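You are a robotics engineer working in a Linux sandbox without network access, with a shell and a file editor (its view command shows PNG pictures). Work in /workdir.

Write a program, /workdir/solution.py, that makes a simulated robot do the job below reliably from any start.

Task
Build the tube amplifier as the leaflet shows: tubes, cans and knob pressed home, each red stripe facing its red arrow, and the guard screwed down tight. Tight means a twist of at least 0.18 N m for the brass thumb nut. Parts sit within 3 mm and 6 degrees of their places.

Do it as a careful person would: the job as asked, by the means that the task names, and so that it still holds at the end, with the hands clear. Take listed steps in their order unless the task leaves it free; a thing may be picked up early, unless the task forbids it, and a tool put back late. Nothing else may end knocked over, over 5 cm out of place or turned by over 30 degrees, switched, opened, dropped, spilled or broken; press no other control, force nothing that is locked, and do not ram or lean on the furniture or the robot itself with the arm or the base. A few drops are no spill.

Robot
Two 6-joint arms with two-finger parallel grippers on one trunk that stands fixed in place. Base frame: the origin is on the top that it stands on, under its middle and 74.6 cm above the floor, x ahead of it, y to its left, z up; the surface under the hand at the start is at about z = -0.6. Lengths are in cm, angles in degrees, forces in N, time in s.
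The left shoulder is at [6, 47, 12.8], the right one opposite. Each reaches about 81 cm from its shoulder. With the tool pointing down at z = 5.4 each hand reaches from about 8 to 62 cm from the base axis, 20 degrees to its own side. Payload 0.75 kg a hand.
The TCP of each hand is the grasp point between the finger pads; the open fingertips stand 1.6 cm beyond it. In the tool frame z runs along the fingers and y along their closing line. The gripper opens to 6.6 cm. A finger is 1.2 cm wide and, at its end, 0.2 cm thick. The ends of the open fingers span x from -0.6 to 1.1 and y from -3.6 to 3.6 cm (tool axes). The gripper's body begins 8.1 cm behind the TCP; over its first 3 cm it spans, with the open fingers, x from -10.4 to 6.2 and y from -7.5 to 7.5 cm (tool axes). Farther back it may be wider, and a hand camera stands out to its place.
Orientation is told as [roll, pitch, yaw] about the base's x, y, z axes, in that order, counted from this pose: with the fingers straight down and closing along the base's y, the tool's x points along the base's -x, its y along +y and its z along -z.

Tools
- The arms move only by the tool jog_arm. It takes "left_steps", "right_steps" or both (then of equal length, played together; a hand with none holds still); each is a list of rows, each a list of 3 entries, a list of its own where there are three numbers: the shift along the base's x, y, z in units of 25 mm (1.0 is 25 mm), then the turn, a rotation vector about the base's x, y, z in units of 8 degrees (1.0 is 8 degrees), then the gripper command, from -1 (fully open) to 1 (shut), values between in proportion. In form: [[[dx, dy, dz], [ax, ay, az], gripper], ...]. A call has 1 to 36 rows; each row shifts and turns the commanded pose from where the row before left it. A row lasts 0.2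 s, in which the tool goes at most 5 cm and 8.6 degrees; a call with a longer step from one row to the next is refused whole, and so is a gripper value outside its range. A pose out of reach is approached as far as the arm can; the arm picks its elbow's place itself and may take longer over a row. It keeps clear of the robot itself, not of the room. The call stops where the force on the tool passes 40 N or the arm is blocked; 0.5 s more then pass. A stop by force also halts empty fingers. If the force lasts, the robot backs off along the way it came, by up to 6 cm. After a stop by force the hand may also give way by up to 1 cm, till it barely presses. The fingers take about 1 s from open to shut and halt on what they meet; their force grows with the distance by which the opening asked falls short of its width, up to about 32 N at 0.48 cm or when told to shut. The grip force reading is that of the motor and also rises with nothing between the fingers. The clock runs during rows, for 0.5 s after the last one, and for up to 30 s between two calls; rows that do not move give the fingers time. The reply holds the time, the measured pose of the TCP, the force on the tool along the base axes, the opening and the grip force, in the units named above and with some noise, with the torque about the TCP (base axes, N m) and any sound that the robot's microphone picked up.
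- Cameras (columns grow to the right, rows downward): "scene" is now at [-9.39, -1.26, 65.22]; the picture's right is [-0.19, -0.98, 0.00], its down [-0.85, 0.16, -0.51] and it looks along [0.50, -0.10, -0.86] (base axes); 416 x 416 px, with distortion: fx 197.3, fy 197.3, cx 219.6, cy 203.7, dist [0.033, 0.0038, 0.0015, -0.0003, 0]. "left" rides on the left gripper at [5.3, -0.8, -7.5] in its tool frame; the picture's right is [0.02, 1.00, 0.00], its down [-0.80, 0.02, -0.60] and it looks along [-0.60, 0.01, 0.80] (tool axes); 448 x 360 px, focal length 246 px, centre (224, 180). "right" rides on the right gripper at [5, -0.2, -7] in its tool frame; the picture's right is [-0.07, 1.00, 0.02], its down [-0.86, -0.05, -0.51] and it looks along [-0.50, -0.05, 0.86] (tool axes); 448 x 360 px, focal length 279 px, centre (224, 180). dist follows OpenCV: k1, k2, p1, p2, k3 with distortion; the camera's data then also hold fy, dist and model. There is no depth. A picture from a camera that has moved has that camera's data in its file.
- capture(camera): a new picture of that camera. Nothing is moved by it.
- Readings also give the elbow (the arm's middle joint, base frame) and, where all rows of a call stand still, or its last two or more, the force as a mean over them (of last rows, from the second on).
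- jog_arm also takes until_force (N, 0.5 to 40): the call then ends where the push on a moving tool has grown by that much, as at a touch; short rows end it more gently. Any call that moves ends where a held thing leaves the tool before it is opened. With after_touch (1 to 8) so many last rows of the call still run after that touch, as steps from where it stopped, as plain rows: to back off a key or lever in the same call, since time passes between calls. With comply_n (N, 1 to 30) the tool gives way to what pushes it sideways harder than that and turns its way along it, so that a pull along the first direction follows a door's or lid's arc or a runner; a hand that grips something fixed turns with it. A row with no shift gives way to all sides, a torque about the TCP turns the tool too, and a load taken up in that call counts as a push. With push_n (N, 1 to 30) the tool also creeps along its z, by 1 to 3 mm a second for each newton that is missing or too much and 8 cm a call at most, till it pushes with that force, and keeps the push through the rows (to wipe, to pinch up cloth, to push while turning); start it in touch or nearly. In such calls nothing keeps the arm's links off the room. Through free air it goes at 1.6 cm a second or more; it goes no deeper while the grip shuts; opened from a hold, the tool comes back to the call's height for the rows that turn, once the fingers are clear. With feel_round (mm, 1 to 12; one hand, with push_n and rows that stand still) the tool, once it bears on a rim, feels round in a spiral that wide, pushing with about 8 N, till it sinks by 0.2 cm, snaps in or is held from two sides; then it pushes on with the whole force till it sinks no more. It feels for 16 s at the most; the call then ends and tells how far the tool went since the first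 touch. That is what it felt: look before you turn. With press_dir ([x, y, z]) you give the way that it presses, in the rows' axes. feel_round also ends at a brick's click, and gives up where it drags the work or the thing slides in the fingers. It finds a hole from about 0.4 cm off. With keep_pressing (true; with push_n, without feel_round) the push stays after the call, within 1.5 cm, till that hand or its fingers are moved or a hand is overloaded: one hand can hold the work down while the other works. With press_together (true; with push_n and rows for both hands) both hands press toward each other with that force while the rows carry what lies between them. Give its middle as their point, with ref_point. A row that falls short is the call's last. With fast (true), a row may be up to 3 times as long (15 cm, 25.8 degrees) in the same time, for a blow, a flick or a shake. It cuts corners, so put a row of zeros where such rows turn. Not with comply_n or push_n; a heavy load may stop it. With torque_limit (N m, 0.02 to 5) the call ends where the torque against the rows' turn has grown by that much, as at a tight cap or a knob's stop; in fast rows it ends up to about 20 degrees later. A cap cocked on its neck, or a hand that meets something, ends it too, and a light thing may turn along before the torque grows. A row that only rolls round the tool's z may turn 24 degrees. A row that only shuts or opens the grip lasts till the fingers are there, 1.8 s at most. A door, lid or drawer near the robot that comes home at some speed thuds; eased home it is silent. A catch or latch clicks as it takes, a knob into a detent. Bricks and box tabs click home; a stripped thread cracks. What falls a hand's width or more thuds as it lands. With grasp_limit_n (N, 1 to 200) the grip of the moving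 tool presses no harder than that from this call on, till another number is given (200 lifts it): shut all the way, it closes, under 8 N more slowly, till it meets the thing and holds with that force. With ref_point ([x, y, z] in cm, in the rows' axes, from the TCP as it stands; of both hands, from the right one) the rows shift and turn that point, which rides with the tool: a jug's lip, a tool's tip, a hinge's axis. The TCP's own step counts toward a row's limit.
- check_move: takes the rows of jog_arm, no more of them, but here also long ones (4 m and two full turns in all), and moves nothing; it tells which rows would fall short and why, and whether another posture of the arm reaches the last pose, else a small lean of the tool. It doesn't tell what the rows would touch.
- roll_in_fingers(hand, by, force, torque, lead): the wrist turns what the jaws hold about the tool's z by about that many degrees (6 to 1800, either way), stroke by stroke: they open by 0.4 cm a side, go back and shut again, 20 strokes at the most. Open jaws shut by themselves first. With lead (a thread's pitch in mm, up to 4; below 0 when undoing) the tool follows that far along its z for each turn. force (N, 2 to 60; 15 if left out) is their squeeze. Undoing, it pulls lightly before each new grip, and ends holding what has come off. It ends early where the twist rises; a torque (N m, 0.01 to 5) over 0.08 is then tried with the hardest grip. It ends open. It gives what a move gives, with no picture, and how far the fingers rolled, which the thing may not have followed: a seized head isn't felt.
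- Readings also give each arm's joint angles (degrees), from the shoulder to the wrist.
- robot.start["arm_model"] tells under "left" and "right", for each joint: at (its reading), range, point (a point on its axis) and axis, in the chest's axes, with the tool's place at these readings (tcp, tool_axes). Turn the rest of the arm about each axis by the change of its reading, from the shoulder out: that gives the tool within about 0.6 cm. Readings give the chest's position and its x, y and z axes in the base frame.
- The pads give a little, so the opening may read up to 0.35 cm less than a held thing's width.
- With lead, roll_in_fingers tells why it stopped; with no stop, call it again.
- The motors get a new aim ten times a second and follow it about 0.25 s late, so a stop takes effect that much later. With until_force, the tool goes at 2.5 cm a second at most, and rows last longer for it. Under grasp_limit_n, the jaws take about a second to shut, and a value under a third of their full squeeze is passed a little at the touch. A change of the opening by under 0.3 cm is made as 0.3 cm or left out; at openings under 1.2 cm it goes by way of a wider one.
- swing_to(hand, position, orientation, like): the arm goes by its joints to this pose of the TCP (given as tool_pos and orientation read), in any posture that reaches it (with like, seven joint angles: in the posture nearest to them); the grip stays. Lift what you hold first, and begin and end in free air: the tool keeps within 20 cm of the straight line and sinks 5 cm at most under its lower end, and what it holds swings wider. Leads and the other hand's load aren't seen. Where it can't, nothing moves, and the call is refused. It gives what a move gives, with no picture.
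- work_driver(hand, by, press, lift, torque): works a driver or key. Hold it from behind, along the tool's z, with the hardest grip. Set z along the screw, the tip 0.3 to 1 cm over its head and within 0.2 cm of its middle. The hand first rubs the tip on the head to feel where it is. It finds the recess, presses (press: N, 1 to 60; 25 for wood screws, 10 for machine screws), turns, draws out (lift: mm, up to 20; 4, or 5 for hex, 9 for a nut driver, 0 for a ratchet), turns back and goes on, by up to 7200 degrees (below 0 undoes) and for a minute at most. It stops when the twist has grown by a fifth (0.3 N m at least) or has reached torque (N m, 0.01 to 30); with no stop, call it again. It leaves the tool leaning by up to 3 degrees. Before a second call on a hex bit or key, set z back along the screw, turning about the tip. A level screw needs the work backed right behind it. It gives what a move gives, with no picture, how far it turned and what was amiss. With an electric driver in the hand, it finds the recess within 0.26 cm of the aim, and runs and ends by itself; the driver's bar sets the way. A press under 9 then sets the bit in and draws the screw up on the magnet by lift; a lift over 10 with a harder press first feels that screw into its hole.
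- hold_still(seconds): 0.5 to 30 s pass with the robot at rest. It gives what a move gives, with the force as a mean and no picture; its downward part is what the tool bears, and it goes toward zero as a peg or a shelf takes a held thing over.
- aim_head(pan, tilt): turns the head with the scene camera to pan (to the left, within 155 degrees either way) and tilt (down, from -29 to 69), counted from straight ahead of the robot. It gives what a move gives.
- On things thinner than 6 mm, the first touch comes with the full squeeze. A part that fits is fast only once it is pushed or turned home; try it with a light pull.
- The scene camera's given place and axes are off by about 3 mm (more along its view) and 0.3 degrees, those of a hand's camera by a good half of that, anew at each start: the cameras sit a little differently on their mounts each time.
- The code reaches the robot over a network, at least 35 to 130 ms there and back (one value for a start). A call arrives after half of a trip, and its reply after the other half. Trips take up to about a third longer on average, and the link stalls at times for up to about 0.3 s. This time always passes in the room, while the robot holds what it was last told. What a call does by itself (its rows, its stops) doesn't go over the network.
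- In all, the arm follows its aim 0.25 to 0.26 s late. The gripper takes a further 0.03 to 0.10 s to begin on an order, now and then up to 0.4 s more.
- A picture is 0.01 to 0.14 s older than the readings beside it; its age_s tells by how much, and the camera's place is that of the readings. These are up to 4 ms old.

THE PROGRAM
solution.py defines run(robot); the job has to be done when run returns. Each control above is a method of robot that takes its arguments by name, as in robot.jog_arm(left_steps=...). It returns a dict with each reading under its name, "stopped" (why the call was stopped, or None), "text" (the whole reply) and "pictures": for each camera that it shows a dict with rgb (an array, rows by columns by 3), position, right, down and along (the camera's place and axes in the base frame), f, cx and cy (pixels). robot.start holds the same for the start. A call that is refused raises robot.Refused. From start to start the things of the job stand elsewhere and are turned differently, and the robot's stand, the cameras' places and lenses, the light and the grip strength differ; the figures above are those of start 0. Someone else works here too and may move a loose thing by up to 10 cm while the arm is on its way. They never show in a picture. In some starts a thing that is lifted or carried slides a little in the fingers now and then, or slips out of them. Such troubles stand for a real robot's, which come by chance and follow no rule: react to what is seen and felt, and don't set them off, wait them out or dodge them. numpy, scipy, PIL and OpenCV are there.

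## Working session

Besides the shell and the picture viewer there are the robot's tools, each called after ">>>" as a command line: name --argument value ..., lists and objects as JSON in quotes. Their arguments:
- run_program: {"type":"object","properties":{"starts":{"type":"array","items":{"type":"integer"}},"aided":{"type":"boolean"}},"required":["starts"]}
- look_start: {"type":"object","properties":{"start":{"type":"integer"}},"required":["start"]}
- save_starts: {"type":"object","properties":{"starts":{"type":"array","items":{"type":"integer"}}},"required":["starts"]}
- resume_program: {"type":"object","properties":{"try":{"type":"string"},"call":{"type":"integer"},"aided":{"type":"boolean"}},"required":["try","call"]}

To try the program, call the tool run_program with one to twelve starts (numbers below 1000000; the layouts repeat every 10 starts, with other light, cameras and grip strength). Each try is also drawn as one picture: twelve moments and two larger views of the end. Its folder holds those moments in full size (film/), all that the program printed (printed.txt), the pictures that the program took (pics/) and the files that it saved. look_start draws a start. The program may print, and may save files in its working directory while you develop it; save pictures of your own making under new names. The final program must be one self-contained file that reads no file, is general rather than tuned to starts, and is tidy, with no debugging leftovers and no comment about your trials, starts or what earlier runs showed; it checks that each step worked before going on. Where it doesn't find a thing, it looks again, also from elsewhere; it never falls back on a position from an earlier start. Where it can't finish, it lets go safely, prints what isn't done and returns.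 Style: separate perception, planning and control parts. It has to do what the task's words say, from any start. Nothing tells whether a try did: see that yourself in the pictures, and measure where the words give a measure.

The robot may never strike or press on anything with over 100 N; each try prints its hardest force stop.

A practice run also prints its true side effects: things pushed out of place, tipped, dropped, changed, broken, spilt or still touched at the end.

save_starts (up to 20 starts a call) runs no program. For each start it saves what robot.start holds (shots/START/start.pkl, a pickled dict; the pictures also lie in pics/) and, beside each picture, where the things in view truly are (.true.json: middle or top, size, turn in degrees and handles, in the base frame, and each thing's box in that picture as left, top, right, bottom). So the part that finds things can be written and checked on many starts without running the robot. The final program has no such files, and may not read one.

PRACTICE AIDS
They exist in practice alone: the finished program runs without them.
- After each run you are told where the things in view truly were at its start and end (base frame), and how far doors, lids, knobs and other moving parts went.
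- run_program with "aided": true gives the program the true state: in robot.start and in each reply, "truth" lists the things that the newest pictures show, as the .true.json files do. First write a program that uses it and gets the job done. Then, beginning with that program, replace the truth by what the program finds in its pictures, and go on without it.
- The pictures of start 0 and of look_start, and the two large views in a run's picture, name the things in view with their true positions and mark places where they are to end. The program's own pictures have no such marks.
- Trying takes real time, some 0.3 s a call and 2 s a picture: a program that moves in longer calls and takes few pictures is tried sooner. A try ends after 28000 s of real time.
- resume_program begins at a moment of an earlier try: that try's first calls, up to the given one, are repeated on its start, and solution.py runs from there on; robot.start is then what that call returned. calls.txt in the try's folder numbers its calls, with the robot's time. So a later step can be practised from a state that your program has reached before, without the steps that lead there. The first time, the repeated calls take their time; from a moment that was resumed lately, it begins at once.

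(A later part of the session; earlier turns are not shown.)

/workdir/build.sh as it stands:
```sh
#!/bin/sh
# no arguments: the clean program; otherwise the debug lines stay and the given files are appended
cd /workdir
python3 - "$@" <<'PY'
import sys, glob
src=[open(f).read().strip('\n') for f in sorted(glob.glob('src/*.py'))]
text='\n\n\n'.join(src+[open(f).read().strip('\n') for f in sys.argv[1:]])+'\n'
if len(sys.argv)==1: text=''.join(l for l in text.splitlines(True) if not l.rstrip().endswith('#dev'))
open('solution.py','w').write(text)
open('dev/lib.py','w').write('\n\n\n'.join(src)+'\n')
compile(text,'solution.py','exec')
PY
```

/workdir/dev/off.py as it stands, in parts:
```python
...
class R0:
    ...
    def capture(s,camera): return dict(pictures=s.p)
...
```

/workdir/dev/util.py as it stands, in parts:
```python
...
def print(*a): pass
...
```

```bash
cd /workdir && cat src/80_handling.py && grep -n "def stripe_bearing" -A42 src/32_finding.py && cat src/90_assembly.py
```

```text
# ======================================================================================
# Control: picking up, passing on and setting down
# ======================================================================================

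class Handler:
    """Gets a part into a hand that holds it fit for its seat."""

    def __init__(self, rig, lookout, planner):
        self.rig, self.lookout, self.planner, self.world = rig, lookout, planner, rig.world
        self.misses = []     # tool poses at which the fingers did not get hold of a part

    def approach(self, pick):
        """Takes the open hand in front of a part and looks whether it is still there."""
        _, part, arm, grip, opening = pick
        arm.asked_opening = min(opening, FULL_OPENING)
        self.rig.reach(arm, part.pose @ grip @ Planner.BACK_OFF)
        view, screens, point = self.lookout.look(arm), self.world.screens(part), origin(part.pose @ grip)
        pivot = inverse(part.pose) @ frame(point, point - view.eye, view.pose[:3, 0])
        pose = search_pose(part.kind, self.world.scale, part.pose, [view], [0.2, 0.2, 0.05, 0.5, 0.5, 2], pivot,
                           screens).pose
        seen = likeness(part.kind, self.world.scale, pose, [view], screens) > part.kind.doubt * 0.6
        log("  take: off", untwist(inverse(part.pose @ grip) @ pose @ grip), round(likeness(part.kind, self.world.scale, pose, [view], screens), 2))  #dev
        show(view, part.kind, pose, "take")  #dev
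        if seen:
            part.pose = pose
        return seen

    def grasp(self, pick):
        _, part, arm, grip, _ = pick
        tool = part.pose @ grip
        self.misses.append(tool)
        arm.glide(tool @ shift(z=-2.6), speed=1.5, rest=2)
        arm.settle(tool @ shift(z=-2.6), tolerance=0.12, tries=2)
        arm.glide(tool, speed=0.6, rest=2)
        arm.settle(tool, tolerance=0.2, tries=1 if norm(origin(arm.pose - tool)) > 0.5 else 0)
        log("  at", untwist(inverse(tool) @ arm.pose))  #dev
        if norm(origin(arm.pose - tool)) > 0.7:
            arm.back_off()
            raise Setback(f"the fingers did not get round the {part.kind.name}")
        arm.set_opening(0.0)
        log("  shut", arm.opening, arm.reply[arm.hand + "_grip_force"])  #dev
        if abs(arm.opening + 0.2 - self.planner.grips(part.kind).widths.mean()) > 0.5:
            self.let_go(arm, pick.opening)
            raise Setback(f"the fingers did not shut on the {part.kind.name}")
        self.misses.pop()
        part.pose = squared_up(part.kind, part.pose, arm.pose)
        arm.hold(part)

    def let_go(self, arm, opening=None):
        arm.relax()
        arm.load = None
        arm.set_opening(opening or arm.opening + 1.1, grasp_limit_n=200)
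        arm.back_off()

    def choose(self, seat):
        """The loose part that is easiest to bring to the seat, confirmed by a close look. One that is in
        the way on the chassis comes first."""
        def rank(part):
            return not self.world.is_on_chassis(part), cheapest(self.picks(part, seat)).cost

        for _ in range(4):
            if self.lookout.outdated or not self.world.loose(seat.kind):
                self.lookout.find_parts()
            part = min(self.world.loose(seat.kind), key=rank, default=None)
            if part and self.lookout.confirm(part):
                return part
            if part:
                self.lookout.search_near(part)
        raise Setback(f"no {seat.kind.name} was found")

    def picks(self, part, seat):
        """Ways to pick a part up, the best one first; those like an earlier miss come later."""
        def cost(pick):
            tool = part.pose @ pick.grip
            unlike = [norm(untwist(inverse(miss) @ tool) / [2, 2, 2, 20, 20, 20]) for miss in self.misses]
            return pick.cost + 2 * np.exp(-np.square(unlike)).sum()

        picks = self.planner.picks(part, self.planner.prospects(part, seat))
        return sorted((pick._replace(cost=cost(pick)) for pick in picks), key=lambda pick: pick.cost)

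    def is_admitted(self, pick):
        """Sets the fingers for a pick, and asks whether the robot lets the hand come so near its own body."""
        _, part, arm, grip, opening = pick
        self.rig.park(self.rig.other(arm))
        if arm.asked_opening != min(opening, FULL_OPENING):
            arm.set_opening(min(opening, FULL_OPENING))
        return arm.admits(arm.kinematics.joints(part.pose @ grip @ [Planner.BACK_OFF, np.eye(4)]))

    def pick_up(self, seat):
        """Lifts a part for the seat; returns the arm that holds it."""
        for last_try in (False, True):
            part = self.choose(seat)
            pick = next(filter(self.is_admitted, self.picks(part, seat)[:150]), None)
            if not pick:
                raise Setback(f"no hand can get at the {part.kind.name}")
            log("  pick", round(pick.cost, 1), pick.arm.hand, desc(pick.grip), round(pick.opening, 1), origin(part.pose))  #dev
            if self.approach(pick) or last_try:
                break
        self.grasp(pick)
        pick.arm.glide(shift(z=3) @ pick.arm.pose)
        return pick.arm

    def pass_on(self, giver, handover):
        """Hands the part to the other arm, which is returned."""
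        part, taker = giver.load, self.rig.other(giver)
        log("  pass", round(handover.cost, 1), desc(handover.grip), origin(handover.meeting))  #dev
        self.rig.park(taker)
        self.rig.reach(giver, handover.meeting @ giver.grip)
        self.lookout.measure_hold(giver, self.lookout.watch(giver))
        pick = Pick(0, part, taker, handover.grip, giver.opening + 1.6)
        self.approach(pick)
        self.grasp(pick)
        self.let_go(giver)
        self.rig.park(giver)
        return taker

    def present(self, arm, sides, shunned):
        """Shows the held part to the other hand from one of these sides of the tool, away from the shunned
        places, and measures it. Returns that side and the views, which are none if it did not show."""
        showing = self.planner.showing(arm, sides, shunned)
        if showing.pose is not None:
            self.rig.park(self.rig.other(arm))
            self.rig.reach(arm, showing.pose @ arm.grip)
        side = max(sides, key=lambda side: arm.pose[2, :3] @ side)
        views = self.lookout.watch(arm, [side])
        measured = self.lookout.measure_hold(arm, views)
        return side, measured and {*measured, views[-1]}

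    def find_stripe(self, arm):
        """Turns a keyed part till its stripe faces a camera, and reads it till two readings agree. A mere
        glimpse of red is followed up only where the part has not been seen to be blank."""
        part, sides, shunned, stripes, blanks = arm.load, [Y, -Y], [], [], []
        for _ in range(10):
            side, views = self.present(arm, sides, shunned[-2:])
            shunned.append(origin(arm.pose))
            squareness = self.lookout.read_stripe(part, views)
            arm.hold(part)
            if squareness > 0.75:
                stripes.append(arm.grip[0, :3])
                agreeing = [bearing for bearing in heading(stripes @ arm.grip[:3, :3].T) if abs(bearing) < 2.5]
                log("    readings", heading(stripes @ arm.grip[:3, :3].T))  #dev
                if len(agreeing) > 1:
                    part.pose = part.pose @ turn("z", np.mean(agreeing))
                    return arm.hold(part)
            elif squareness < 0.25 and len(views) > 1:
                blanks.append(side)
            around = (inverse(arm.grip) @ turn("z", np.arange(0, 360, 15)))[:, :3, 0]
            searched = np.max([-np.ones(len(around))] + [around @ blank for blank in blanks], 0)
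            glimpsed = squareness >= 0.25 or part.oriented and searched[0] < 0.7
            sides = [around[0 if glimpsed else np.argmin(searched)]]
        raise Setback(f"the stripe of the {part.kind.name} in the {arm.hand} hand could not be read")

    def examine(self, arm):
        """Measures how the part sits in the fingers. That a slender one has swung between them shows
        best along their closing line."""
        if arm.load.kind.keyed:
            self.find_stripe(arm)
        if arm.load.kind.slender:
            shunned = []
            while len(shunned) < 3 and len(self.present(arm, [Y, -Y], shunned)[1]) < 2:
                shunned.append(origin(arm.pose))
        else:
            self.lookout.measure_hold(arm, self.lookout.watch(arm))

    def set_down(self, arm, pose):
        log("  set down", origin(pose))  #dev
        self.rig.park(self.rig.other(arm))
        self.rig.reach(arm, shift(z=2.5) @ pose @ arm.grip)
        arm.glide(shift(z=0.8) @ pose @ arm.grip, rest=2)
        arm.dip(origin(arm.load.pose - pose)[2] + 0.4, 3)
        self.let_go(arm)

    def empty_hands(self):
        """Sets down what is held. A part that can only lie on its side may have to change hands for it."""
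        arm = self.rig.holder()
        for _ in range(3 if arm else 0):
            place = cheapest(self.planner.resting_places(arm))
            if place.pose is not None:
                return self.set_down(arm, place.pose)
            lengthwise = np.abs(axis_of(self.planner.grips(arm.load.kind).poses)[..., 2])
            handover = self.planner.handover(arm, self.rig.other(arm), 10 * lengthwise)
            if np.isinf(handover.cost):
                break
            arm = self.pass_on(arm, handover)
        if arm:
            raise Setback(f"there is no room to set the {arm.load.kind.name} down")

    def bring(self, seat):
        """Returns an arm that holds a part so that it can put it into the seat."""
        for regrips in range(6):
            arm = self.rig.holder() or self.pick_up(seat)
            if np.isfinite(self.planner.seating(arm, seat).cost):
                self.examine(arm)
            seating = self.planner.seating(arm, seat)
            log("  seating cost", round(seating.cost, 1))  #dev
            if seating.cost < 2.5 + regrips ** 2:
                return arm
            prospects = self.planner.prospects(arm.load, seat)
            handover = self.planner.handover(arm, self.rig.other(arm), prospects[self.rig.other(arm)])
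            options = [seating, handover]
            if arm.load.kind.squat or np.isinf(cheapest(options).cost):
                options.append(self.planner.setting_down(arm, prospects))
            best = cheapest(options)
            if np.isinf(best.cost):
                break
            if best is seating:
                return arm
            if best is handover:
                self.pass_on(arm, handover)
            else:
                self.set_down(arm, best.pose)
        raise Setback(f"no hold was found for the {seat.name}")
186:def stripe_bearing(scale, pose, views, screens):
187-    """How far round from a large tube's x axis its red stripe lies, and how squarely it was seen:
188-    0 if not at all, 1 if it faced a camera."""
189-    bearings = np.arange(-180, 180, 1.0)
190-    found = []
191-    for view in views:
192-        poses = fit_shape(LARGE_TUBE, scale, pose, [view], [0.1, 0.1, 0.03, 0.3, 0.3, 0.01], (3, 2),
193-                          screens).pose @ turn("z", bearings)
194-        points = apply(poses, scale * STRIPE)
195-        squareness = dot(unit(view.eye - points[:, 0]), poses[:, :3, 0])
196-        seen = view.sees(points.reshape(-1, 3), screens).reshape(points.shape[:2]) & (squareness[:, None] > 0.03)
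197-        rgb = sample(view.image, view.pixels(points))[..., :3]
198-        redness = (seen * (rgb[..., 0] - rgb[..., 1:].max(-1)) / (rgb[..., 0] + 25)).sum(1) / (seen.sum(1) + 0.5)
199-        peak = np.argmax(redness)
200-        if redness[peak] > 0.22:
201-            apart = wrap(bearings - bearings[peak])
202-            weights = np.maximum(redness - redness[peak] / 2, 0) * (np.abs(apart) < 25)
203-            whole = seen[np.abs(apart) < 14].any(1).all()
204-            found.append((bearings[peak] + np.average(apart, weights=weights),
205-                          squareness[peak] / squareness.max() * (1.0 if whole else 0.2)))
206-        log("    stripe", round(redness[peak], 2), np.round(found[-1:], 1))  #dev
207-    if not found:
208-        return 0.0, 0.0
209-    angles, merits = np.transpose(found)
210-    return heading(merits ** 4 @ turn("z", angles)[:, :3, 0]), merits.max()
211-
212-
213-Sight = namedtuple("Sight", "likeness kind pose")
214-Hold = namedtuple("Hold", "likeness pose sights")
215-
216-
217-def landmarks(kind, scale, pose):
218-    """The middle of a part and points all round it."""
219-    body = kind.solids()[0].scaled(scale).moved(pose)
220-    return apply(body.pose, body.half * np.array([0 * X, X, -X, Y, -Y, Z, -Z]))
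221-
222-
223-def either_end(kind, scale, pose):
224-    """A part's pose, and the one in which it takes up the same room the other way round."""
225-    body = kind.solids()[0].scaled(scale).pose
226-    return pose @ body @ turn("x", [0, 180]) @ inverse(body)
227-
228-
# ======================================================================================
# The job
# ======================================================================================

class Assembly:
    ATTEMPTS = 6

    def __init__(self, robot):
        self.rig = Rig(robot)
        self.lookout = Lookout(self.rig)
        self.mishaps = Setback, robot.Refused, ValueError, IndexError     # the last two: geometry without a solution
        self.world = self.handler = self.fitter = None

    def prepare(self):
        for arm in self.rig.arms.values():
            arm.follow([PARKED])
        TAG[0] = "cal"  #dev
        self.lookout.find_work()
        TAG[0] = "survey"  #dev
        self.lookout.find_parts()
        self.world = self.rig.world
        self.handler = Handler(self.rig, self.lookout, Planner(list(self.rig.arms.values()), self.world))
        self.fitter = Fitter(self.handler)

    def fill(self, seat):
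        """Gets a part into this seat and, if it can, home there, recovering from setbacks."""
        TAG[0] = seat.name; log("==", seat.name, self.rig.robot.n, self.rig.robot.clock, len(_SHOWN))  #dev
        doubtful = None
        for attempt in range(self.ATTEMPTS):
            try:
                self.lookout.check_chassis()
                if doubtful:
                    self.trace(doubtful, seat)
                    doubtful = None
                if attempt in (2, 4):
                    self.handler.empty_hands()
                if not self.world.occupant(seat):
                    self.fitter.insert(self.handler.bring(seat), seat)
                return self.fitter.secure(self.world.occupant(seat))
            except self.mishaps as mishap:
                print(f"{seat.name}: {mishap}")
                log("SETBACK", self.rig.robot.n, len(_SHOWN), mishap, [f.name for f in traceback.extract_tb(mishap.__traceback__)][1:])  #dev
                doubtful = getattr(mishap, "part", None) or doubtful
        if not self.world.occupant(seat):
            raise Setback(f"the {seat.name} could not be fitted")

    def trace(self, part, seat):
        """Finds out what has become of a part that was meant for the seat."""
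        world, last_known = self.world, part.pose
        if part not in world.parts:
            return
        if norm(origin(last_known - world.seat_pose(seat))[:2]) < 6:
            part.seat, part.pose = seat, shift(z=0.3) @ world.seat_pose(seat)
            if self.lookout.confirm(part):
                part.seat = seat if world.has_entered(part, seat) else None
                return
        part.seat, part.pose = None, last_known
        self.lookout.search_near(part)

    def withdraw(self):
        """Sets down what is still held and takes both hands away from the work."""
        steps = [self.handler.empty_hands] if self.handler else []
        steps += [lambda arm=arm: self.rig.park(arm) for arm in self.rig.arms.values() if self.rig.world]
        for step in steps:
            try:
                step()
            except self.mishaps as mishap:
                print(f"While withdrawing: {mishap}")

    def unfinished(self):
        done = [part.seat for part in self.world.parts if part.home] if self.world else []
        return [seat.name for seat in SEATS if not any(seat is other for other in done)]


def run(robot):
    assembly = Assembly(robot)
    try:
        assembly.prepare()
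        for seat in SEATS:
            assembly.fill(seat)
    except assembly.mishaps as mishap:
        print(f"Giving up: {mishap}")
    assembly.withdraw()
    unfinished = assembly.unfinished()
    print("Not done: " + ", ".join(unfinished) if unfinished else "The amplifier is built.")
```

```bash
cd /workdir && sed -n '555,625p' runs/037_start108/calls.txt | cut -c1-220; cat runs/037_start108/printed.txt; cat dev/util.py | head -120
```

```text
555 1026.5 s jog_arm
556 1028.2 s jog_arm
557 1029.6 s jog_arm
558 1031.0 s jog_arm
559 1032.5 s jog_arm
560 1033.9 s jog_arm
561 1035.3 s jog_arm
562 1036.8 s jog_arm
563 1038.4 s jog_arm
564 1040.0 s jog_arm
565 1041.6 s jog_arm
566 1043.2 s jog_arm
567 1044.9 s jog_arm
568 1046.5 s jog_arm
569 1047.9 s jog_arm
570 1048.3 s check_move
571 1055.3 s jog_arm
572 1055.5 s capture
573 1056.7 s hold_still
574 1056.8 s capture
575 1059.7 s jog_arm
576 1061.5 s jog_arm
577 1062.9 s jog_arm
578 1064.3 s jog_arm
579 1066.0 s jog_arm
580 1067.6 s jog_arm
581 1069.2 s jog_arm
582 1069.4 s check_move
583 1075.9 s jog_arm
584 1077.3 s jog_arm
585 1078.6 s hold_still
586 1078.7 s capture
587 1080.8 s jog_arm
588 1082.4 s jog_arm
589 1084.0 s jog_arm
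590 1085.6 s jog_arm
591 1087.3 s jog_arm
592 1088.9 s jog_arm
593 1090.5 s jog_arm
594 1092.1 s jog_arm
595 1093.8 s jog_arm
596 1095.4 s jog_arm
597 1096.8 s jog_arm
598 1098.1 s hold_still
599 1098.2 s capture
600 1099.9 s jog_arm
601 1102.0 s jog_arm
602 1102.2 s check_move
603 1104.2 s jog_arm
604 1104.3 s capture
605 1104.5 s check_move
606 1110.0 s jog_arm
607 1110.1 s capture
608 1112.0 s jog_arm
609 1112.2 s check_move
610 1116.0 s jog_arm
611 1116.1 s capture
612 1118.6 s jog_arm
613 1120.0 s jog_arm
614 1121.4 s jog_arm
615 1123.0 s jog_arm
616 1124.7 s jog_arm
617 1126.3 s jog_arm
618 1127.9 s jog_arm
619 1129.5 s jog_arm
620 1131.2 s jog_arm
621 1132.8 s jog_arm
622 1134.4 s jog_arm
623 1136.0 s jog_arm
624 1137.7 s jog_arm
625 1139.1 s jog_arm
A view was left out: the right arm found no free way
A view was left out: the right arm found no free way
small tube V1: the small tube V1 stands on the rim of its seat
The amplifier is built.
import pickle, time, os, traceback
np.set_printoptions(precision=2, suppress=True, linewidth=200)
_LOG = []
def log(*a):
    with open('log.txt', 'a') as f: f.write(' '.join(map(str, a)) + '\n')
def print(*a): pass
class Spy:
    """records the replies of the robot"""
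    def __init__(s, robot):
        s._r = robot; s.start = robot.start; s.Refused = robot.Refused; s.truth = {}; s.n = 0; s.clock = 0; s.ch = next((t for t in robot.start.get('truth') or [] if t['name'] == 'amplifier chassis'), dict(centre=[0, 0, 0], foot_top_z=[0, 0], yaw=0))
        s._note(robot.start)
    def _note(s, r):
        if r.get('truth'): s.truth = r['truth']
        s.clock = r.get('clock', s.clock)
    def __getattr__(s, name):
        def call(**kw):
            r = getattr(s._r, name)(**kw); s.n += 1; s._note(r)
            known = ('stops so far', 'clock', 'left_', 'right_', 'chest', 'head pan', 'taken', 'heard: snap', 'left joints allow', 'right joints allow', 'every row')
            extra = [l for l in r['text'].split('\n') if not l.startswith(known)]
            if 'snap' in str(r.get('heard')) or 'heard: snap' in r['text']: log('   # snap', s.n, name, r.get('heard'))
            if extra and name != 'check_move': log('   #', s.n, name, s.clock, ' | '.join(extra)[:260])
            if name == 'check_move' and 'short' in r['text']: log('   #', s.n, 'check', len(list(kw.values())[0]), r['text'][:330].replace('\n', '|'))
            if s.clock > CAP[0]: raise RuntimeError('time cap')
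            return r
        return call
CAP = [4800]
def true_things(robot, name): return [t for t in robot.truth if t['name'] == name]
def keep(view, tag, **kw):
    os.makedirs('views', exist_ok=True)
    pickle.dump(dict(rgb=view.rgb, pose=view.pose, f=view.focal, c=view.centre + .5, clear=np.packbits(view.clear), tag=tag, **kw), open(f'views/{len(_LOG):03d}.pkl', 'wb'))
    _LOG.append(dict(hand=kw['hand'])); return len(_LOG) - 1
TAG = ['']; RIG = []; _SHOWN = []
_look = Lookout.look
def _spy_look(self, arm):
    v = _look(self, arm); o = self.rig.other(arm); RIG[:] = [self.rig]; W = self.world
    v.index = keep(v, TAG[0], hand=arm.hand, foot=arm.kinematics.foot, offset=arm.kinematics.offset, motors=arm.motors, tool=arm.pose, other=o.pose, gains=arm.colour_gains, opening=arm.opening, clock=arm.robot.clock, call=arm.robot.n, truth=arm.robot.truth,
                   chassis=W.chassis, board=W.board, scale=W.scale, parts=[(p.kind.name, p.pose, bool(p.seat), p is arm.load, p is o.load) for p in W.parts], screens=[(s.pose, s.half, s.round) for s in v.screens]); return v
Lookout.look = _spy_look
def show(view, kind, pose, text=''):
    W = RIG[0].world; im = cv2.resize(view.rgb, None, fx=2, fy=2, interpolation=cv2.INTER_CUBIC)
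    for k, p in zip(*((kind, pose) if isinstance(kind, list) else ([kind], [pose]))):
        for q in view.pixels(apply(p, visible_edges(k, W.scale, p, view).points)): cv2.circle(im, tuple(((q + .5) * 32 - 8).astype(int).tolist()), 22, (255, 0, 255), -1, cv2.LINE_AA, 4)
    cv2.putText(im, f'{view.index} {_LOG[view.index]["hand"]} {TAG[0]} {text}', (4, 26), 0, .9, (255, 255, 0), 2)
    os.makedirs('shown', exist_ok=True); cv2.imwrite(f'shown/{len(_SHOWN):03d}.jpg', im[..., ::-1]); _SHOWN.append(1)
def rel(arm, goal):
    d = untwist(inverse(goal) @ arm.load.pose); R = goal[:3,:3]
    return np.r_[R @ d[:3], R @ d[3:]]
def desc(g): return f'{angle_between(axis_of(g),-Z):.0f}@{apply(g,[.3,0,.6]).round(1).tolist()}'.replace(' ','')
NAMES={'can':'capacitor can','large tube':'large vacuum tube','small tube':'small vacuum tube','knob':'volume knob','pillar':'guard pillar','thumb nut':'brass thumb nut','guard':'tube guard'}
def _true(robot, kind, pose):
    W = RIG[0].world; ch = true_things(robot, 'amplifier chassis')
    if ch: robot.ch = ch[0]
    off = origin(W.chassis) - [*robot.ch['centre'][:2], robot.ch['foot_top_z'][0] + W.scale * CHASSIS.HEIGHT]
    c = apply(pose, W.scale * Z * (.25 if kind is GUARD else (kind.length + kind.bottom) / 2))
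    t = min(true_things(robot, NAMES[kind.name]), key=lambda t: norm(t['centre'] + off - c), default=None)
    return (c, t['centre'] + off, t) if t else (c, c * np.nan, dict(tilt=np.nan, yaw=np.nan))
def true_chassis(robot):
    W = RIG[0].world; ch = true_things(robot, 'amplifier chassis')
    if ch: robot.ch = ch[0]
    return f"C{robot.ch['centre'][:2]} {robot.ch['yaw']} W{origin(W.chassis).round(1)} {heading(W.chassis[:3, 0]):.1f}"
def true_error(arm, pose):
    c, tc, t = _true(arm.robot, arm.load.kind, pose)
    return np.r_[(c - tc) @ arm.pose[:3, :3], angle_between(axis_of(pose), Z) - t['tilt']].round(1)
def true_state(robot, part):
    W = RIG[0].world; c, tc, t = _true(robot, part.kind, part.pose)
    home = min((_true(robot, part.kind, W.seat_pose(s))[0] for s in SEATS if s.kind is part.kind), key=lambda h: norm(h - c))
    return '' if np.isnan(tc[0]) else f"T{(tc - home).round(1)} t{t['tilt']} y{wrap(t['yaw'] - robot.ch['yaw']):.0f}"
def joint_state(arm):
    tau = arm.kinematics.jacobian(arm.motors).T @ np.r_[np.array(arm.reply[arm.hand + '_force']) / 100, arm.torque]
    if arm.strain is None: return ''
    return f"{(arm.aim(arm.course, arm.sense) + arm.strain - arm.aim(arm.q, 0))[[1, 2, 4]].round(1)} {(-tau / arm.STIFFNESS)[[1, 2, 4]].round(1)}"
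def guarded(f):
    def run(robot):
        try: f(Spy(robot))
        except Exception: log(traceback.format_exc()); print(traceback.format_exc()[-200:])
        import resource; log('rss', resource.getrusage(0).ru_maxrss // 1000, 'cpu', round(time.process_time()))
    return run
def restore(robot, path):
    """the assembly as it stood when a saved view was taken"""
    v = pickle.load(open(path, 'rb')); K = {k.name: k for k in (CAN, LARGE_TUBE, SMALL_TUBE, KNOB, PILLAR, NUT, GUARD)}
    first = pickle.load(open(os.path.dirname(path) + '/../model.pkl' if os.path.exists(os.path.dirname(path) + '/../model.pkl') else '/workdir/shots/0/start.pkl', 'rb'))
    robot.start = dict(robot.start, arm_model=first['arm_model'], pictures={})
    if 'left_opening' not in robot.start: robot.start.update({k: x for k, x in robot.hold_still(seconds=.5).items() if k != 'pictures'})
    robot.ch = next((t for t in v['truth'] if t['name'] == 'amplifier chassis'), robot.ch)
    A = Assembly(robot); W = A.world = A.rig.world = A.lookout.world = World(v['scale'], v['chassis'], v['board']); RIG[:] = [A.rig]
    k = int(path[-7:-4])
    for arm in A.rig.arms.values():
        u = next(u for u in (pickle.load(open(path[:-7] + f'{j:03d}.pkl', 'rb')) for j in range(k, -1, -1)) if u['hand'] == arm.hand)
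        arm.kinematics.offset = wrap(arm.kinematics.joints(u['tool']) - u['motors']); arm.mount = inverse(u['tool']) @ u['pose']; arm.colour_gains = u['gains']
        if 'foot' in u: arm.kinematics.foot, arm.kinematics.offset = u['foot'], u['offset']
    for name, pose, seated, mine, others in v['parts']:
        p = Part(K[name], pose); p.l = 0; W.parts.append(p)
        if seated: p.seat, p.home = min((s for s in SEATS if s.kind is p.kind), key=lambda s: norm(origin(W.seat_pose(s) - pose))), True
        arm = A.rig.arms[v['hand']]
        for a in [arm] * mine + [A.rig.other(arm)] * others: a.hold(p); a.asked_opening = 0.0
    A.lookout.calibration = Calibration(A.rig.arms, W)
    A.lookout.calibration.add_place = lambda shape, pose: W.move_chassis(shift(z=W.chassis[2, 3] - pose[2, 3]) @ pose)
    A.handler = Handler(A.rig, A.lookout, Planner(list(A.rig.arms.values()), W)); A.fitter = Fitter(A.handler)
    return A
```

```bash
cd /workdir && cat > solution.py <<'E'
def run(robot):
    for cam in ("left", "right"):
        for t in robot.capture(camera=cam).get("truth") or []:
            if "large" in t["name"] or "chassis" in t["name"]: print(cam, t["name"], t["centre"], t["yaw"], t.get("tilt"))
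E
```

```text
(no output)
```

>>> resume_program --try "037_start108" --call 588 --aided true

```text
start 108: the program ran to its end; ended at 1083 s after 2 calls; force stops 0; side effects: wj amp big0 is still touched; picture: runs/040_start108/film.png
truly, at the start (base frame, cm): amplifier chassis middle [42.5, 6.3, 8.8], turned 104.0 degrees; guard pillar middle [48.2, -17.3, 5.6], turned -92.0 degrees; guard pillar middle [46.4, -23.6, 5.6], turned 92.0 degrees; tube guard middle [28.3, -23.7, 2.2], turned 93.0 degrees; large vacuum tube middle [40.4, 28.4, 2.1], turned 159.0 degrees; large vacuum tube middle [42.6, 36.8, 2.1], turned 171.0 degrees; small vacuum tube middle [23.8, 16.1, 1.6], turned -112.0 degrees; small vacuum tube middle [19.1, 20.6, 1.1], turned -32.0 degrees; capacitor can middle [34.7, 22.7, 3.8], turned -25.0 degrees; capacitor can middle [17.2, 34.5, 0.8], turned -110.0 degrees; brass thumb nut middle [39.9, -18.0, 1.3], turned 167.0 degrees; brass thumb nut middle [33.2, -33.5, 1.3], turned 33.0 degrees; volume knob middle [15.4, 25.6, 0.5], turned -108.0 degrees; duster middle [34.3, -53.7, 1.1], its own corners [[28.4, -51.9, 0.8], [29.4, -60.0, -0.3], [42.0, -46.8, -0.3], [36.4, -39.8, -0.2]], 32% lying open; amplifier project board middle [37.7, 2.5, 1.1], turned -87.0 degrees; amplifier leaflet middle [66.6, 17.4, 12.7], turned -89.0 degrees
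truly, at the end (base frame, cm): amplifier chassis middle [42.5, 6.3, 8.8], turned 104.0 degrees; guard pillar middle [48.2, -17.3, 5.6], turned -92.0 degrees; guard pillar middle [46.4, -23.6, 5.6], turned 92.0 degrees; tube guard middle [28.2, -23.7, 2.2], turned 93.0 degrees; large vacuum tube middle [42.3, 9.6, 10.8], turned 103.0 degrees; large vacuum tube middle [43.6, 3.8, 9.7], turned 104.0 degrees; small vacuum tube middle [23.8, 16.1, 1.6], turned -112.0 degrees; small vacuum tube middle [19.0, 20.6, 1.1], turned -33.0 degrees; capacitor can middle [39.5, -2.8, 8.3], turned -6.0 degrees; capacitor can middle [35.5, 13.0, 8.4], turned -73.0 degrees; brass thumb nut middle [39.9, -18.0, 1.3], turned 167.0 degrees; brass thumb nut middle [33.2, -33.5, 1.3], turned 33.0 degrees; volume knob middle [15.4, 25.6, 0.5], turned -108.0 degrees; amplifier project board middle [37.7, 2.5, 1.1], turned -87.0 degrees; amplifier leaflet middle [66.6, 17.4, 12.7], turned -89.0 degrees; duster middle [34.3, -53.7, 1.1], its own corners [[28.4, -51.9, 0.8], [29.4, -60.0, -0.3], [42.0, -46.8, -0.3], [36.4, -39.8, -0.2]], 32% lying open
left amplifier chassis [42.5, 6.3, 8.8] 104.0 0
left large vacuum tube [42.3, 9.6, 10.8] 103.0 4
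left large vacuum tube [43.6, 3.8, 9.7] 104.0 0
right amplifier chassis [42.5, 6.3, 8.8] 104.0 0
right large vacuum tube [42.3, 9.6, 10.8] 103.0 4
right large vacuum tube [43.6, 3.8, 9.7] 104.0 0
```

```bash
cd /workdir && cp solution.py dev/probe.py && ./build.sh
```

```text
(no output)
```

```bash
cd /workdir && cp dev/probe.py solution.py && sed -n '625,660p' runs/037_start108/calls.txt | cut -c1-220 | tr '\n' ';'
```

```text
625 1139.1 s jog_arm;626 1141.1 s jog_arm;627 1141.3 s check_move;628 1143.5 s jog_arm;629 1143.6 s capture;630 1146.6 s check_move;631 1149.2 s jog_arm;632 1149.4 s capture;633 1149.6 s check_move;634 1154.0 s jog_arm;635 1154.1 s capture;636 1156.4 s jog_arm;637 1156.5 s check_move;638 1156.6 s check_move;639 1164.6 s jog_arm;640 1166.6 s jog_arm;641 1166.7 s capture;642 1168.6 s jog_arm;643 1170.8 s jog_arm;644 1172.3 s jog_arm;645 1173.9 s jog_arm;646 1174.6 s check_move;647 1181.0 s jog_arm;648 1181.3 s check_move;649 1185.9 s jog_arm;650 1186.1 s capture;651 1186.2 s capture;652 1187.2 s check_move;653 1187.6 s check_move;654 1195.5 s jog_arm;655 1197.7 s jog_arm;656 1197.8 s capture;657 1199.7 s jog_arm;658 1202.0 s jog_arm;659 1203.4 s jog_arm;660 1204.6 s jog_arm;
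```

>>> resume_program --try "037_start108" --call 599 --aided true

```text
start 108: the program ran to its end; ended at 1099 s after 2 calls; force stops 0; side effects: wj amp big0 is still touched; picture: runs/041_start108/film.png
truly, at the start (base frame, cm): amplifier chassis middle [42.5, 6.3, 8.8], turned 104.0 degrees; guard pillar middle [48.2, -17.3, 5.6], turned -92.0 degrees; guard pillar middle [46.4, -23.6, 5.6], turned 92.0 degrees; tube guard middle [28.3, -23.7, 2.2], turned 93.0 degrees; large vacuum tube middle [40.4, 28.4, 2.1], turned 159.0 degrees; large vacuum tube middle [42.6, 36.8, 2.1], turned 171.0 degrees; small vacuum tube middle [23.8, 16.1, 1.6], turned -112.0 degrees; small vacuum tube middle [19.1, 20.6, 1.1], turned -32.0 degrees; capacitor can middle [34.7, 22.7, 3.8], turned -25.0 degrees; capacitor can middle [17.2, 34.5, 0.8], turned -110.0 degrees; brass thumb nut middle [39.9, -18.0, 1.3], turned 167.0 degrees; brass thumb nut middle [33.2, -33.5, 1.3], turned 33.0 degrees; volume knob middle [15.4, 25.6, 0.5], turned -108.0 degrees; duster middle [34.3, -53.7, 1.1], its own corners [[28.4, -51.9, 0.8], [29.4, -60.0, -0.3], [42.0, -46.8, -0.3], [36.4, -39.8, -0.2]], 32% lying open; amplifier project board middle [37.7, 2.5, 1.1], turned -87.0 degrees; amplifier leaflet middle [66.6, 17.4, 12.7], turned -89.0 degrees
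truly, at the end (base frame, cm): amplifier chassis middle [42.5, 6.3, 8.8], turned 104.0 degrees; guard pillar middle [48.2, -17.3, 5.6], turned -92.0 degrees; guard pillar middle [46.4, -23.6, 5.6], turned 92.0 degrees; tube guard middle [28.2, -23.7, 2.2], turned 93.0 degrees; large vacuum tube middle [42.3, 9.5, 10.6], turned 103.0 degrees; large vacuum tube middle [43.6, 3.8, 9.7], turned 104.0 degrees; small vacuum tube middle [23.8, 16.1, 1.6], turned -112.0 degrees; small vacuum tube middle [19.0, 20.6, 1.1], turned -33.0 degrees; capacitor can middle [39.5, -2.8, 8.3], turned -6.0 degrees; capacitor can middle [35.5, 13.0, 8.4], turned -73.0 degrees; brass thumb nut middle [39.9, -18.0, 1.3], turned 167.0 degrees; brass thumb nut middle [33.2, -33.5, 1.3], turned 33.0 degrees; volume knob middle [15.4, 25.6, 0.5], turned -108.0 degrees; amplifier project board middle [37.7, 2.5, 1.1], turned -87.0 degrees; amplifier leaflet middle [66.6, 17.4, 12.7], turned -89.0 degrees; duster middle [34.3, -53.7, 1.1], its own corners [[28.4, -51.9, 0.8], [29.4, -60.0, -0.3], [42.0, -46.8, -0.3], [36.4, -39.8, -0.2]], 32% lying open
left amplifier chassis [42.5, 6.3, 8.8] 104.0 0
left large vacuum tube [42.3, 9.5, 10.6] 103.0 4
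left large vacuum tube [43.6, 3.8, 9.7] 104.0 0
right amplifier chassis [42.5, 6.3, 8.8] 104.0 0
right large vacuum tube [42.3, 9.5, 10.6] 103.0 4
right large vacuum tube [43.6, 3.8, 9.7] 104.0 0
```

>>> resume_program --try "037_start108" --call 611 --aided true

```text
start 108: the program ran to its end; ended at 1116 s after 2 calls; force stops 0; side effects: none; picture: runs/042_start108/film.png
truly, at the start (base frame, cm): amplifier chassis middle [42.5, 6.3, 8.8], turned 104.0 degrees; guard pillar middle [48.2, -17.3, 5.6], turned -92.0 degrees; guard pillar middle [46.4, -23.6, 5.6], turned 92.0 degrees; tube guard middle [28.3, -23.7, 2.2], turned 93.0 degrees; large vacuum tube middle [40.4, 28.4, 2.1], turned 159.0 degrees; large vacuum tube middle [42.6, 36.8, 2.1], turned 171.0 degrees; small vacuum tube middle [23.8, 16.1, 1.6], turned -112.0 degrees; small vacuum tube middle [19.1, 20.6, 1.1], turned -32.0 degrees; capacitor can middle [34.7, 22.7, 3.8], turned -25.0 degrees; capacitor can middle [17.2, 34.5, 0.8], turned -110.0 degrees; brass thumb nut middle [39.9, -18.0, 1.3], turned 167.0 degrees; brass thumb nut middle [33.2, -33.5, 1.3], turned 33.0 degrees; volume knob middle [15.4, 25.6, 0.5], turned -108.0 degrees; duster middle [34.3, -53.7, 1.1], its own corners [[28.4, -51.9, 0.8], [29.4, -60.0, -0.3], [42.0, -46.8, -0.3], [36.4, -39.8, -0.2]], 32% lying open; amplifier project board middle [37.7, 2.5, 1.1], turned -87.0 degrees; amplifier leaflet middle [66.6, 17.4, 12.7], turned -89.0 degrees
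truly, at the end (base frame, cm): amplifier chassis middle [42.5, 6.3, 8.8], turned 104.0 degrees; guard pillar middle [48.2, -17.3, 5.6], turned -92.0 degrees; guard pillar middle [46.4, -23.6, 5.6], turned 92.0 degrees; tube guard middle [28.2, -23.7, 2.2], turned 93.0 degrees; large vacuum tube middle [42.3, 9.0, 9.8], turned 100.0 degrees; large vacuum tube middle [43.6, 3.8, 9.7], turned 104.0 degrees; small vacuum tube middle [23.8, 16.1, 1.6], turned -112.0 degrees; small vacuum tube middle [19.0, 20.6, 1.1], turned -33.0 degrees; capacitor can middle [39.5, -2.8, 8.3], turned -6.0 degrees; capacitor can middle [35.5, 13.0, 8.4], turned -73.0 degrees; brass thumb nut middle [39.9, -18.0, 1.3], turned 167.0 degrees; brass thumb nut middle [33.2, -33.5, 1.3], turned 33.0 degrees; volume knob middle [15.4, 25.6, 0.5], turned -108.0 degrees; amplifier project board middle [37.7, 2.5, 1.1], turned -87.0 degrees; amplifier leaflet middle [66.6, 17.4, 12.7], turned -89.0 degrees; duster middle [34.3, -53.7, 1.1], its own corners [[28.4, -51.9, 0.8], [29.4, -60.0, -0.3], [42.0, -46.8, -0.3], [36.4, -39.8, -0.2]], 32% lying open
left amplifier chassis [42.5, 6.3, 8.8] 104.0 0
left large vacuum tube [42.3, 9.0, 9.8] 100.0 0
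left large vacuum tube [43.6, 3.8, 9.7] 104.0 0
right amplifier chassis [42.5, 6.3, 8.8] 104.0 0
right large vacuum tube [42.3, 9.0, 9.8] 100.0 0
right large vacuum tube [43.6, 3.8, 9.7] 104.0 0
```

>>> resume_program --try "037_start108" --call 629 --aided true

```text
start 108: the program ran to its end; ended at 1144 s after 2 calls; force stops 0; side effects: none; picture: runs/043_start108/film.png
truly, at the start (base frame, cm): amplifier chassis middle [42.5, 6.3, 8.8], turned 104.0 degrees; guard pillar middle [48.2, -17.3, 5.6], turned -92.0 degrees; guard pillar middle [46.4, -23.6, 5.6], turned 92.0 degrees; tube guard middle [28.3, -23.7, 2.2], turned 93.0 degrees; large vacuum tube middle [40.4, 28.4, 2.1], turned 159.0 degrees; large vacuum tube middle [42.6, 36.8, 2.1], turned 171.0 degrees; small vacuum tube middle [23.8, 16.1, 1.6], turned -112.0 degrees; small vacuum tube middle [19.1, 20.6, 1.1], turned -32.0 degrees; capacitor can middle [34.7, 22.7, 3.8], turned -25.0 degrees; capacitor can middle [17.2, 34.5, 0.8], turned -110.0 degrees; brass thumb nut middle [39.9, -18.0, 1.3], turned 167.0 degrees; brass thumb nut middle [33.2, -33.5, 1.3], turned 33.0 degrees; volume knob middle [15.4, 25.6, 0.5], turned -108.0 degrees; duster middle [34.3, -53.7, 1.1], its own corners [[28.4, -51.9, 0.8], [29.4, -60.0, -0.3], [42.0, -46.8, -0.3], [36.4, -39.8, -0.2]], 32% lying open; amplifier project board middle [37.7, 2.5, 1.1], turned -87.0 degrees; amplifier leaflet middle [66.6, 17.4, 12.7], turned -89.0 degrees
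truly, at the end (base frame, cm): amplifier chassis middle [42.5, 6.3, 8.8], turned 104.0 degrees; guard pillar middle [48.2, -17.3, 5.6], turned -92.0 degrees; guard pillar middle [46.4, -23.6, 5.6], turned 92.0 degrees; tube guard middle [28.2, -23.7, 2.2], turned 93.0 degrees; large vacuum tube middle [42.3, 9.1, 9.7], turned 100.0 degrees; large vacuum tube middle [43.6, 3.8, 9.7], turned 104.0 degrees; small vacuum tube middle [23.8, 16.1, 1.6], turned -112.0 degrees; small vacuum tube middle [19.0, 20.6, 1.1], turned -33.0 degrees; capacitor can middle [39.5, -2.8, 8.3], turned -6.0 degrees; capacitor can middle [35.5, 13.0, 8.4], turned -73.0 degrees; brass thumb nut middle [39.9, -18.0, 1.3], turned 167.0 degrees; brass thumb nut middle [33.2, -33.5, 1.3], turned 33.0 degrees; volume knob middle [15.4, 25.6, 0.5], turned -108.0 degrees; amplifier project board middle [37.7, 2.5, 1.1], turned -87.0 degrees; duster middle [34.3, -53.7, 1.1], its own corners [[28.4, -51.9, 0.8], [29.4, -60.0, -0.3], [42.0, -46.8, -0.3], [36.4, -39.8, -0.2]], 32% lying open; amplifier leaflet middle [66.6, 17.4, 12.7], turned -89.0 degrees
left amplifier chassis [42.5, 6.3, 8.8] 104.0 0
left large vacuum tube [42.3, 9.1, 9.7] 100.0 0
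left large vacuum tube [43.6, 3.8, 9.7] 104.0 0
right amplifier chassis [42.5, 6.3, 8.8] 104.0 0
right large vacuum tube [42.3, 9.1, 9.7] 100.0 0
right large vacuum tube [43.6, 3.8, 9.7] 104.0 0
```

```bash
cd /workdir && ./build.sh; cat src/25_seats.py; grep -n "LARGE_TUBE\|STRIPE" src/24_kit.py; grep -n "class .*Tube" -A32 src/24_kit.py | head -120; grep -n "class HoleSearch" -A32 src/*.py
```

```text
# pose: where the part ends, in the chassis's frame; entry: how far above that it first meets the
# chassis; play: how far it is then sure to go in without force; fastening: "press", "rest" or "screw"
Seat = namedtuple("Seat", "name kind pose entry play fastening")


def seat_pair(names, kind, x, y, z, *fit):
    return [Seat(f"{kind.name} {name}", kind, shift(side * x, y, z) @ turn("z", -90), *fit)
            for name, side in zip(names, (-1, 1))]


def socket_pair(names, kind, x, y, play):
    return seat_pair(names, kind, x, y, CHASSIS.SOCKET_SEAT, kind.pins.length, play, "press")


def leaflet_seats(c=CHASSIS):
    """The seats in the leaflet's order. A large tube's x axis, its stripe, points at the arrow."""
    ends, guard_top = ("by V1", "by V4"), PILLAR.length + GUARD.THICKNESS
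    return [*socket_pair(("C1", "C2"), CAN, c.CAN_X, c.CAN_Y, 0.4),
            *socket_pair(("V2", "V3"), LARGE_TUBE, c.LARGE_X, c.ROW, 0.45),
            *socket_pair(("V1", "V4"), SMALL_TUBE, c.SMALL_X, c.ROW, 0.45),
            Seat("knob", KNOB, shift(0, c.KNOB_Y, c.KNOB_SEAT), c.SHAFT_TOP - c.KNOB_SEAT, 0.7, "press"),
            *seat_pair(ends, PILLAR, c.ROD_X, c.ROW, 0, c.ROD_TOP, 1.3, "rest"),
            Seat("guard", GUARD, shift(0, c.ROW, PILLAR.length), c.ROD_TOP - PILLAR.length, 1.4, "rest"),
            *seat_pair(ends, NUT, c.ROD_X, c.ROW, guard_top, c.ROD_TOP - guard_top, 0.4, "screw")]


SEATS = leaflet_seats()


class FittedChassis(Chassis):
    """The chassis with parts in these seats. They hide much of it, but the guard adds edges of its own."""

    def __init__(self, seats):
        self.seats = seats

    def edges(self, eye):
        edges = [super().edges(eye)]
        for place in (origin(seat.pose) for seat in self.seats if seat.kind is GUARD):
            guard = GUARD.edges(eye - place)
            edges.append(guard._replace(points=guard.points + place))
        return join(edges)

    def screens(self):
        fitted = [solid.moved(seat.pose).grown(-0.2) for seat in self.seats for solid in seat.kind.solids()]
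        return super().screens() + fitted
253:STRIPE = np.array([[1.64, 0, z] for z in (0.5, 0.8, 1.1, 1.4, 1.7)])     # along the rib on a large tube's base
258:LARGE_TUBE = Spindle("large tube", [(0, 0, None), (0, 1.55, None), (2.0, 1.55, BAKELITE), (2.0, 1.47, GLASS),
src/52_grasps.py:324:class HoleSearch:
src/52_grasps.py-325-    """Where to feel for a hole next, counted from where it is thought to be."""
src/52_grasps.py-326-
src/52_grasps.py-327-    def __init__(self):
src/52_grasps.py-328-        self.spots = np.column_stack(grid(np.linspace(-0.5, 0.5, 21), np.linspace(-0.5, 0.5, 21), [0.0]))
src/52_grasps.py-329-        self.chances = (1 + (norm(self.spots) / 0.22) ** 2) ** -2
src/52_grasps.py-330-        self.hits = np.exp(-(cdist(self.spots, self.spots) / 0.14) ** 2)
src/52_grasps.py-331-
src/52_grasps.py-332-    def next_offset(self):
src/52_grasps.py-333-        return shift_by(self.spots[np.argmax(self.hits @ self.chances)])
src/52_grasps.py-334-
src/52_grasps.py-335-    def rule_out(self, touch):
src/52_grasps.py-336-        self.chances *= 1 - 0.9 * np.exp(-(norm((self.spots - touch)[:, :2]) / 0.16) ** 2)
```

```bash
cd /workdir && cp dev/probe.py solution.py; tail -1 runs/037_start108/calls.txt; ls runs/037_start108 runs/037_start108/film; sed -n 250,269p src/24_kit.py
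```

```text
2166 3867.6 s jog_arm
runs/037_start108:
calls.txt
film
film.png
pics
printed.txt
solution.py

runs/037_start108/film:
00_0s.png
01_80s.png
02_145s.png
03_339s.png
04_673s.png
05_1040s.png
06_1281s.png
07_1759s.png
08_2398s.png
09_3103s.png
10_3441s.png
11_3868s.png

Pins = namedtuple("Pins", "length radius")
Bore = namedtuple("Bore", "depth radius")
STRIPE = np.array([[1.64, 0, z] for z in (0.5, 0.8, 1.1, 1.4, 1.7)])     # along the rib on a large tube's base

CHASSIS, BOARD, GUARD = Chassis(), Board(), Guard()
CAN = Spindle("can", [(0, 0, None), (0, 1.25, BLUE_PAINT), (4.8, 1.25, BLUE_PAINT), (4.9, 1.1, BLUE_PAINT),
                      (4.9, 0, STEEL)], 0.55, (1, 0.9, 0.6), pins=Pins(0.8, 0.65))
LARGE_TUBE = Spindle("large tube", [(0, 0, None), (0, 1.55, None), (2.0, 1.55, BAKELITE), (2.0, 1.47, GLASS),
                                    (6.9, 1.47, GLASS), (7.5, 1.08, GLASS), (7.8, 0.55, GETTER), (7.9, 0, GETTER)],
                     0.3, (1, 0.8, 0), pins=Pins(0.8, 0.9), wires=2.6, keyed=True)
SMALL_TUBE = Spindle("small tube", [(0, 0, None), (0, 1.07, None), (0.3, 1.05, PORCELAIN), (4.4, 1.03, GLASS),
                                    (4.95, 0.78, GLASS), (5.33, 0.4, GETTER), (5.5, 0, GETTER)],
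                     0.42, (1, 0.7, 0), pins=Pins(0.8, 0.62), wires=0.85)
KNOB = Spindle("knob", [(0, 0, None), (0, 1.5, BAKELITE), (1.65, 1.5, BAKELITE), (1.8, 1.38, None), (1.8, 1.05, None),
                        (1.8, 0, STEEL)], 0.65, (0.6, 1, 0.6), bore=Bore(1.2, 0.35))
PILLAR = Spindle("pillar", [(0, 0, None), (0, 0.4, BAKELITE), (0, 0.72, STEEL), (10.4, 0.72, CHROME),
                            (10.4, 0.4, STEEL), (10.4, 0, BAKELITE)], 0.6, (0.7, 1, 0), bore=Bore(10.4, 0.38))
NUT = Spindle("thumb nut", [(0, 0, None), (0, 0.35, BRASS), (0, 1.3, GLOSSY_BRASS), (1.6, 1.3, BRASS),
                            (1.6, 0, GLOSSY_BRASS)], 0.6, (0.7, 1, 0.8), bore=Bore(1.2, 0.35))
```

View /workdir/runs/037_start108/film.png

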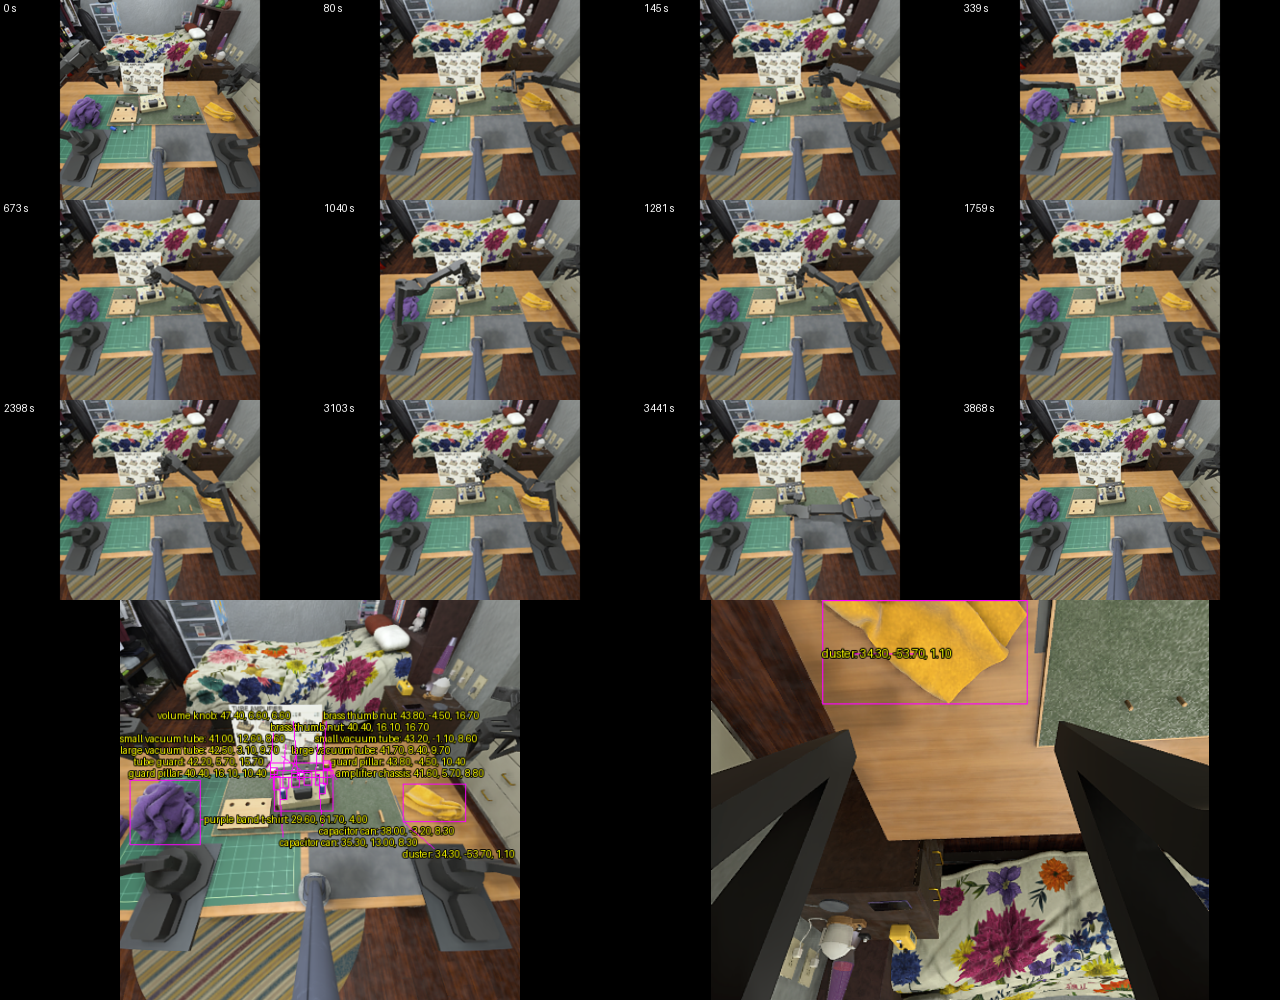

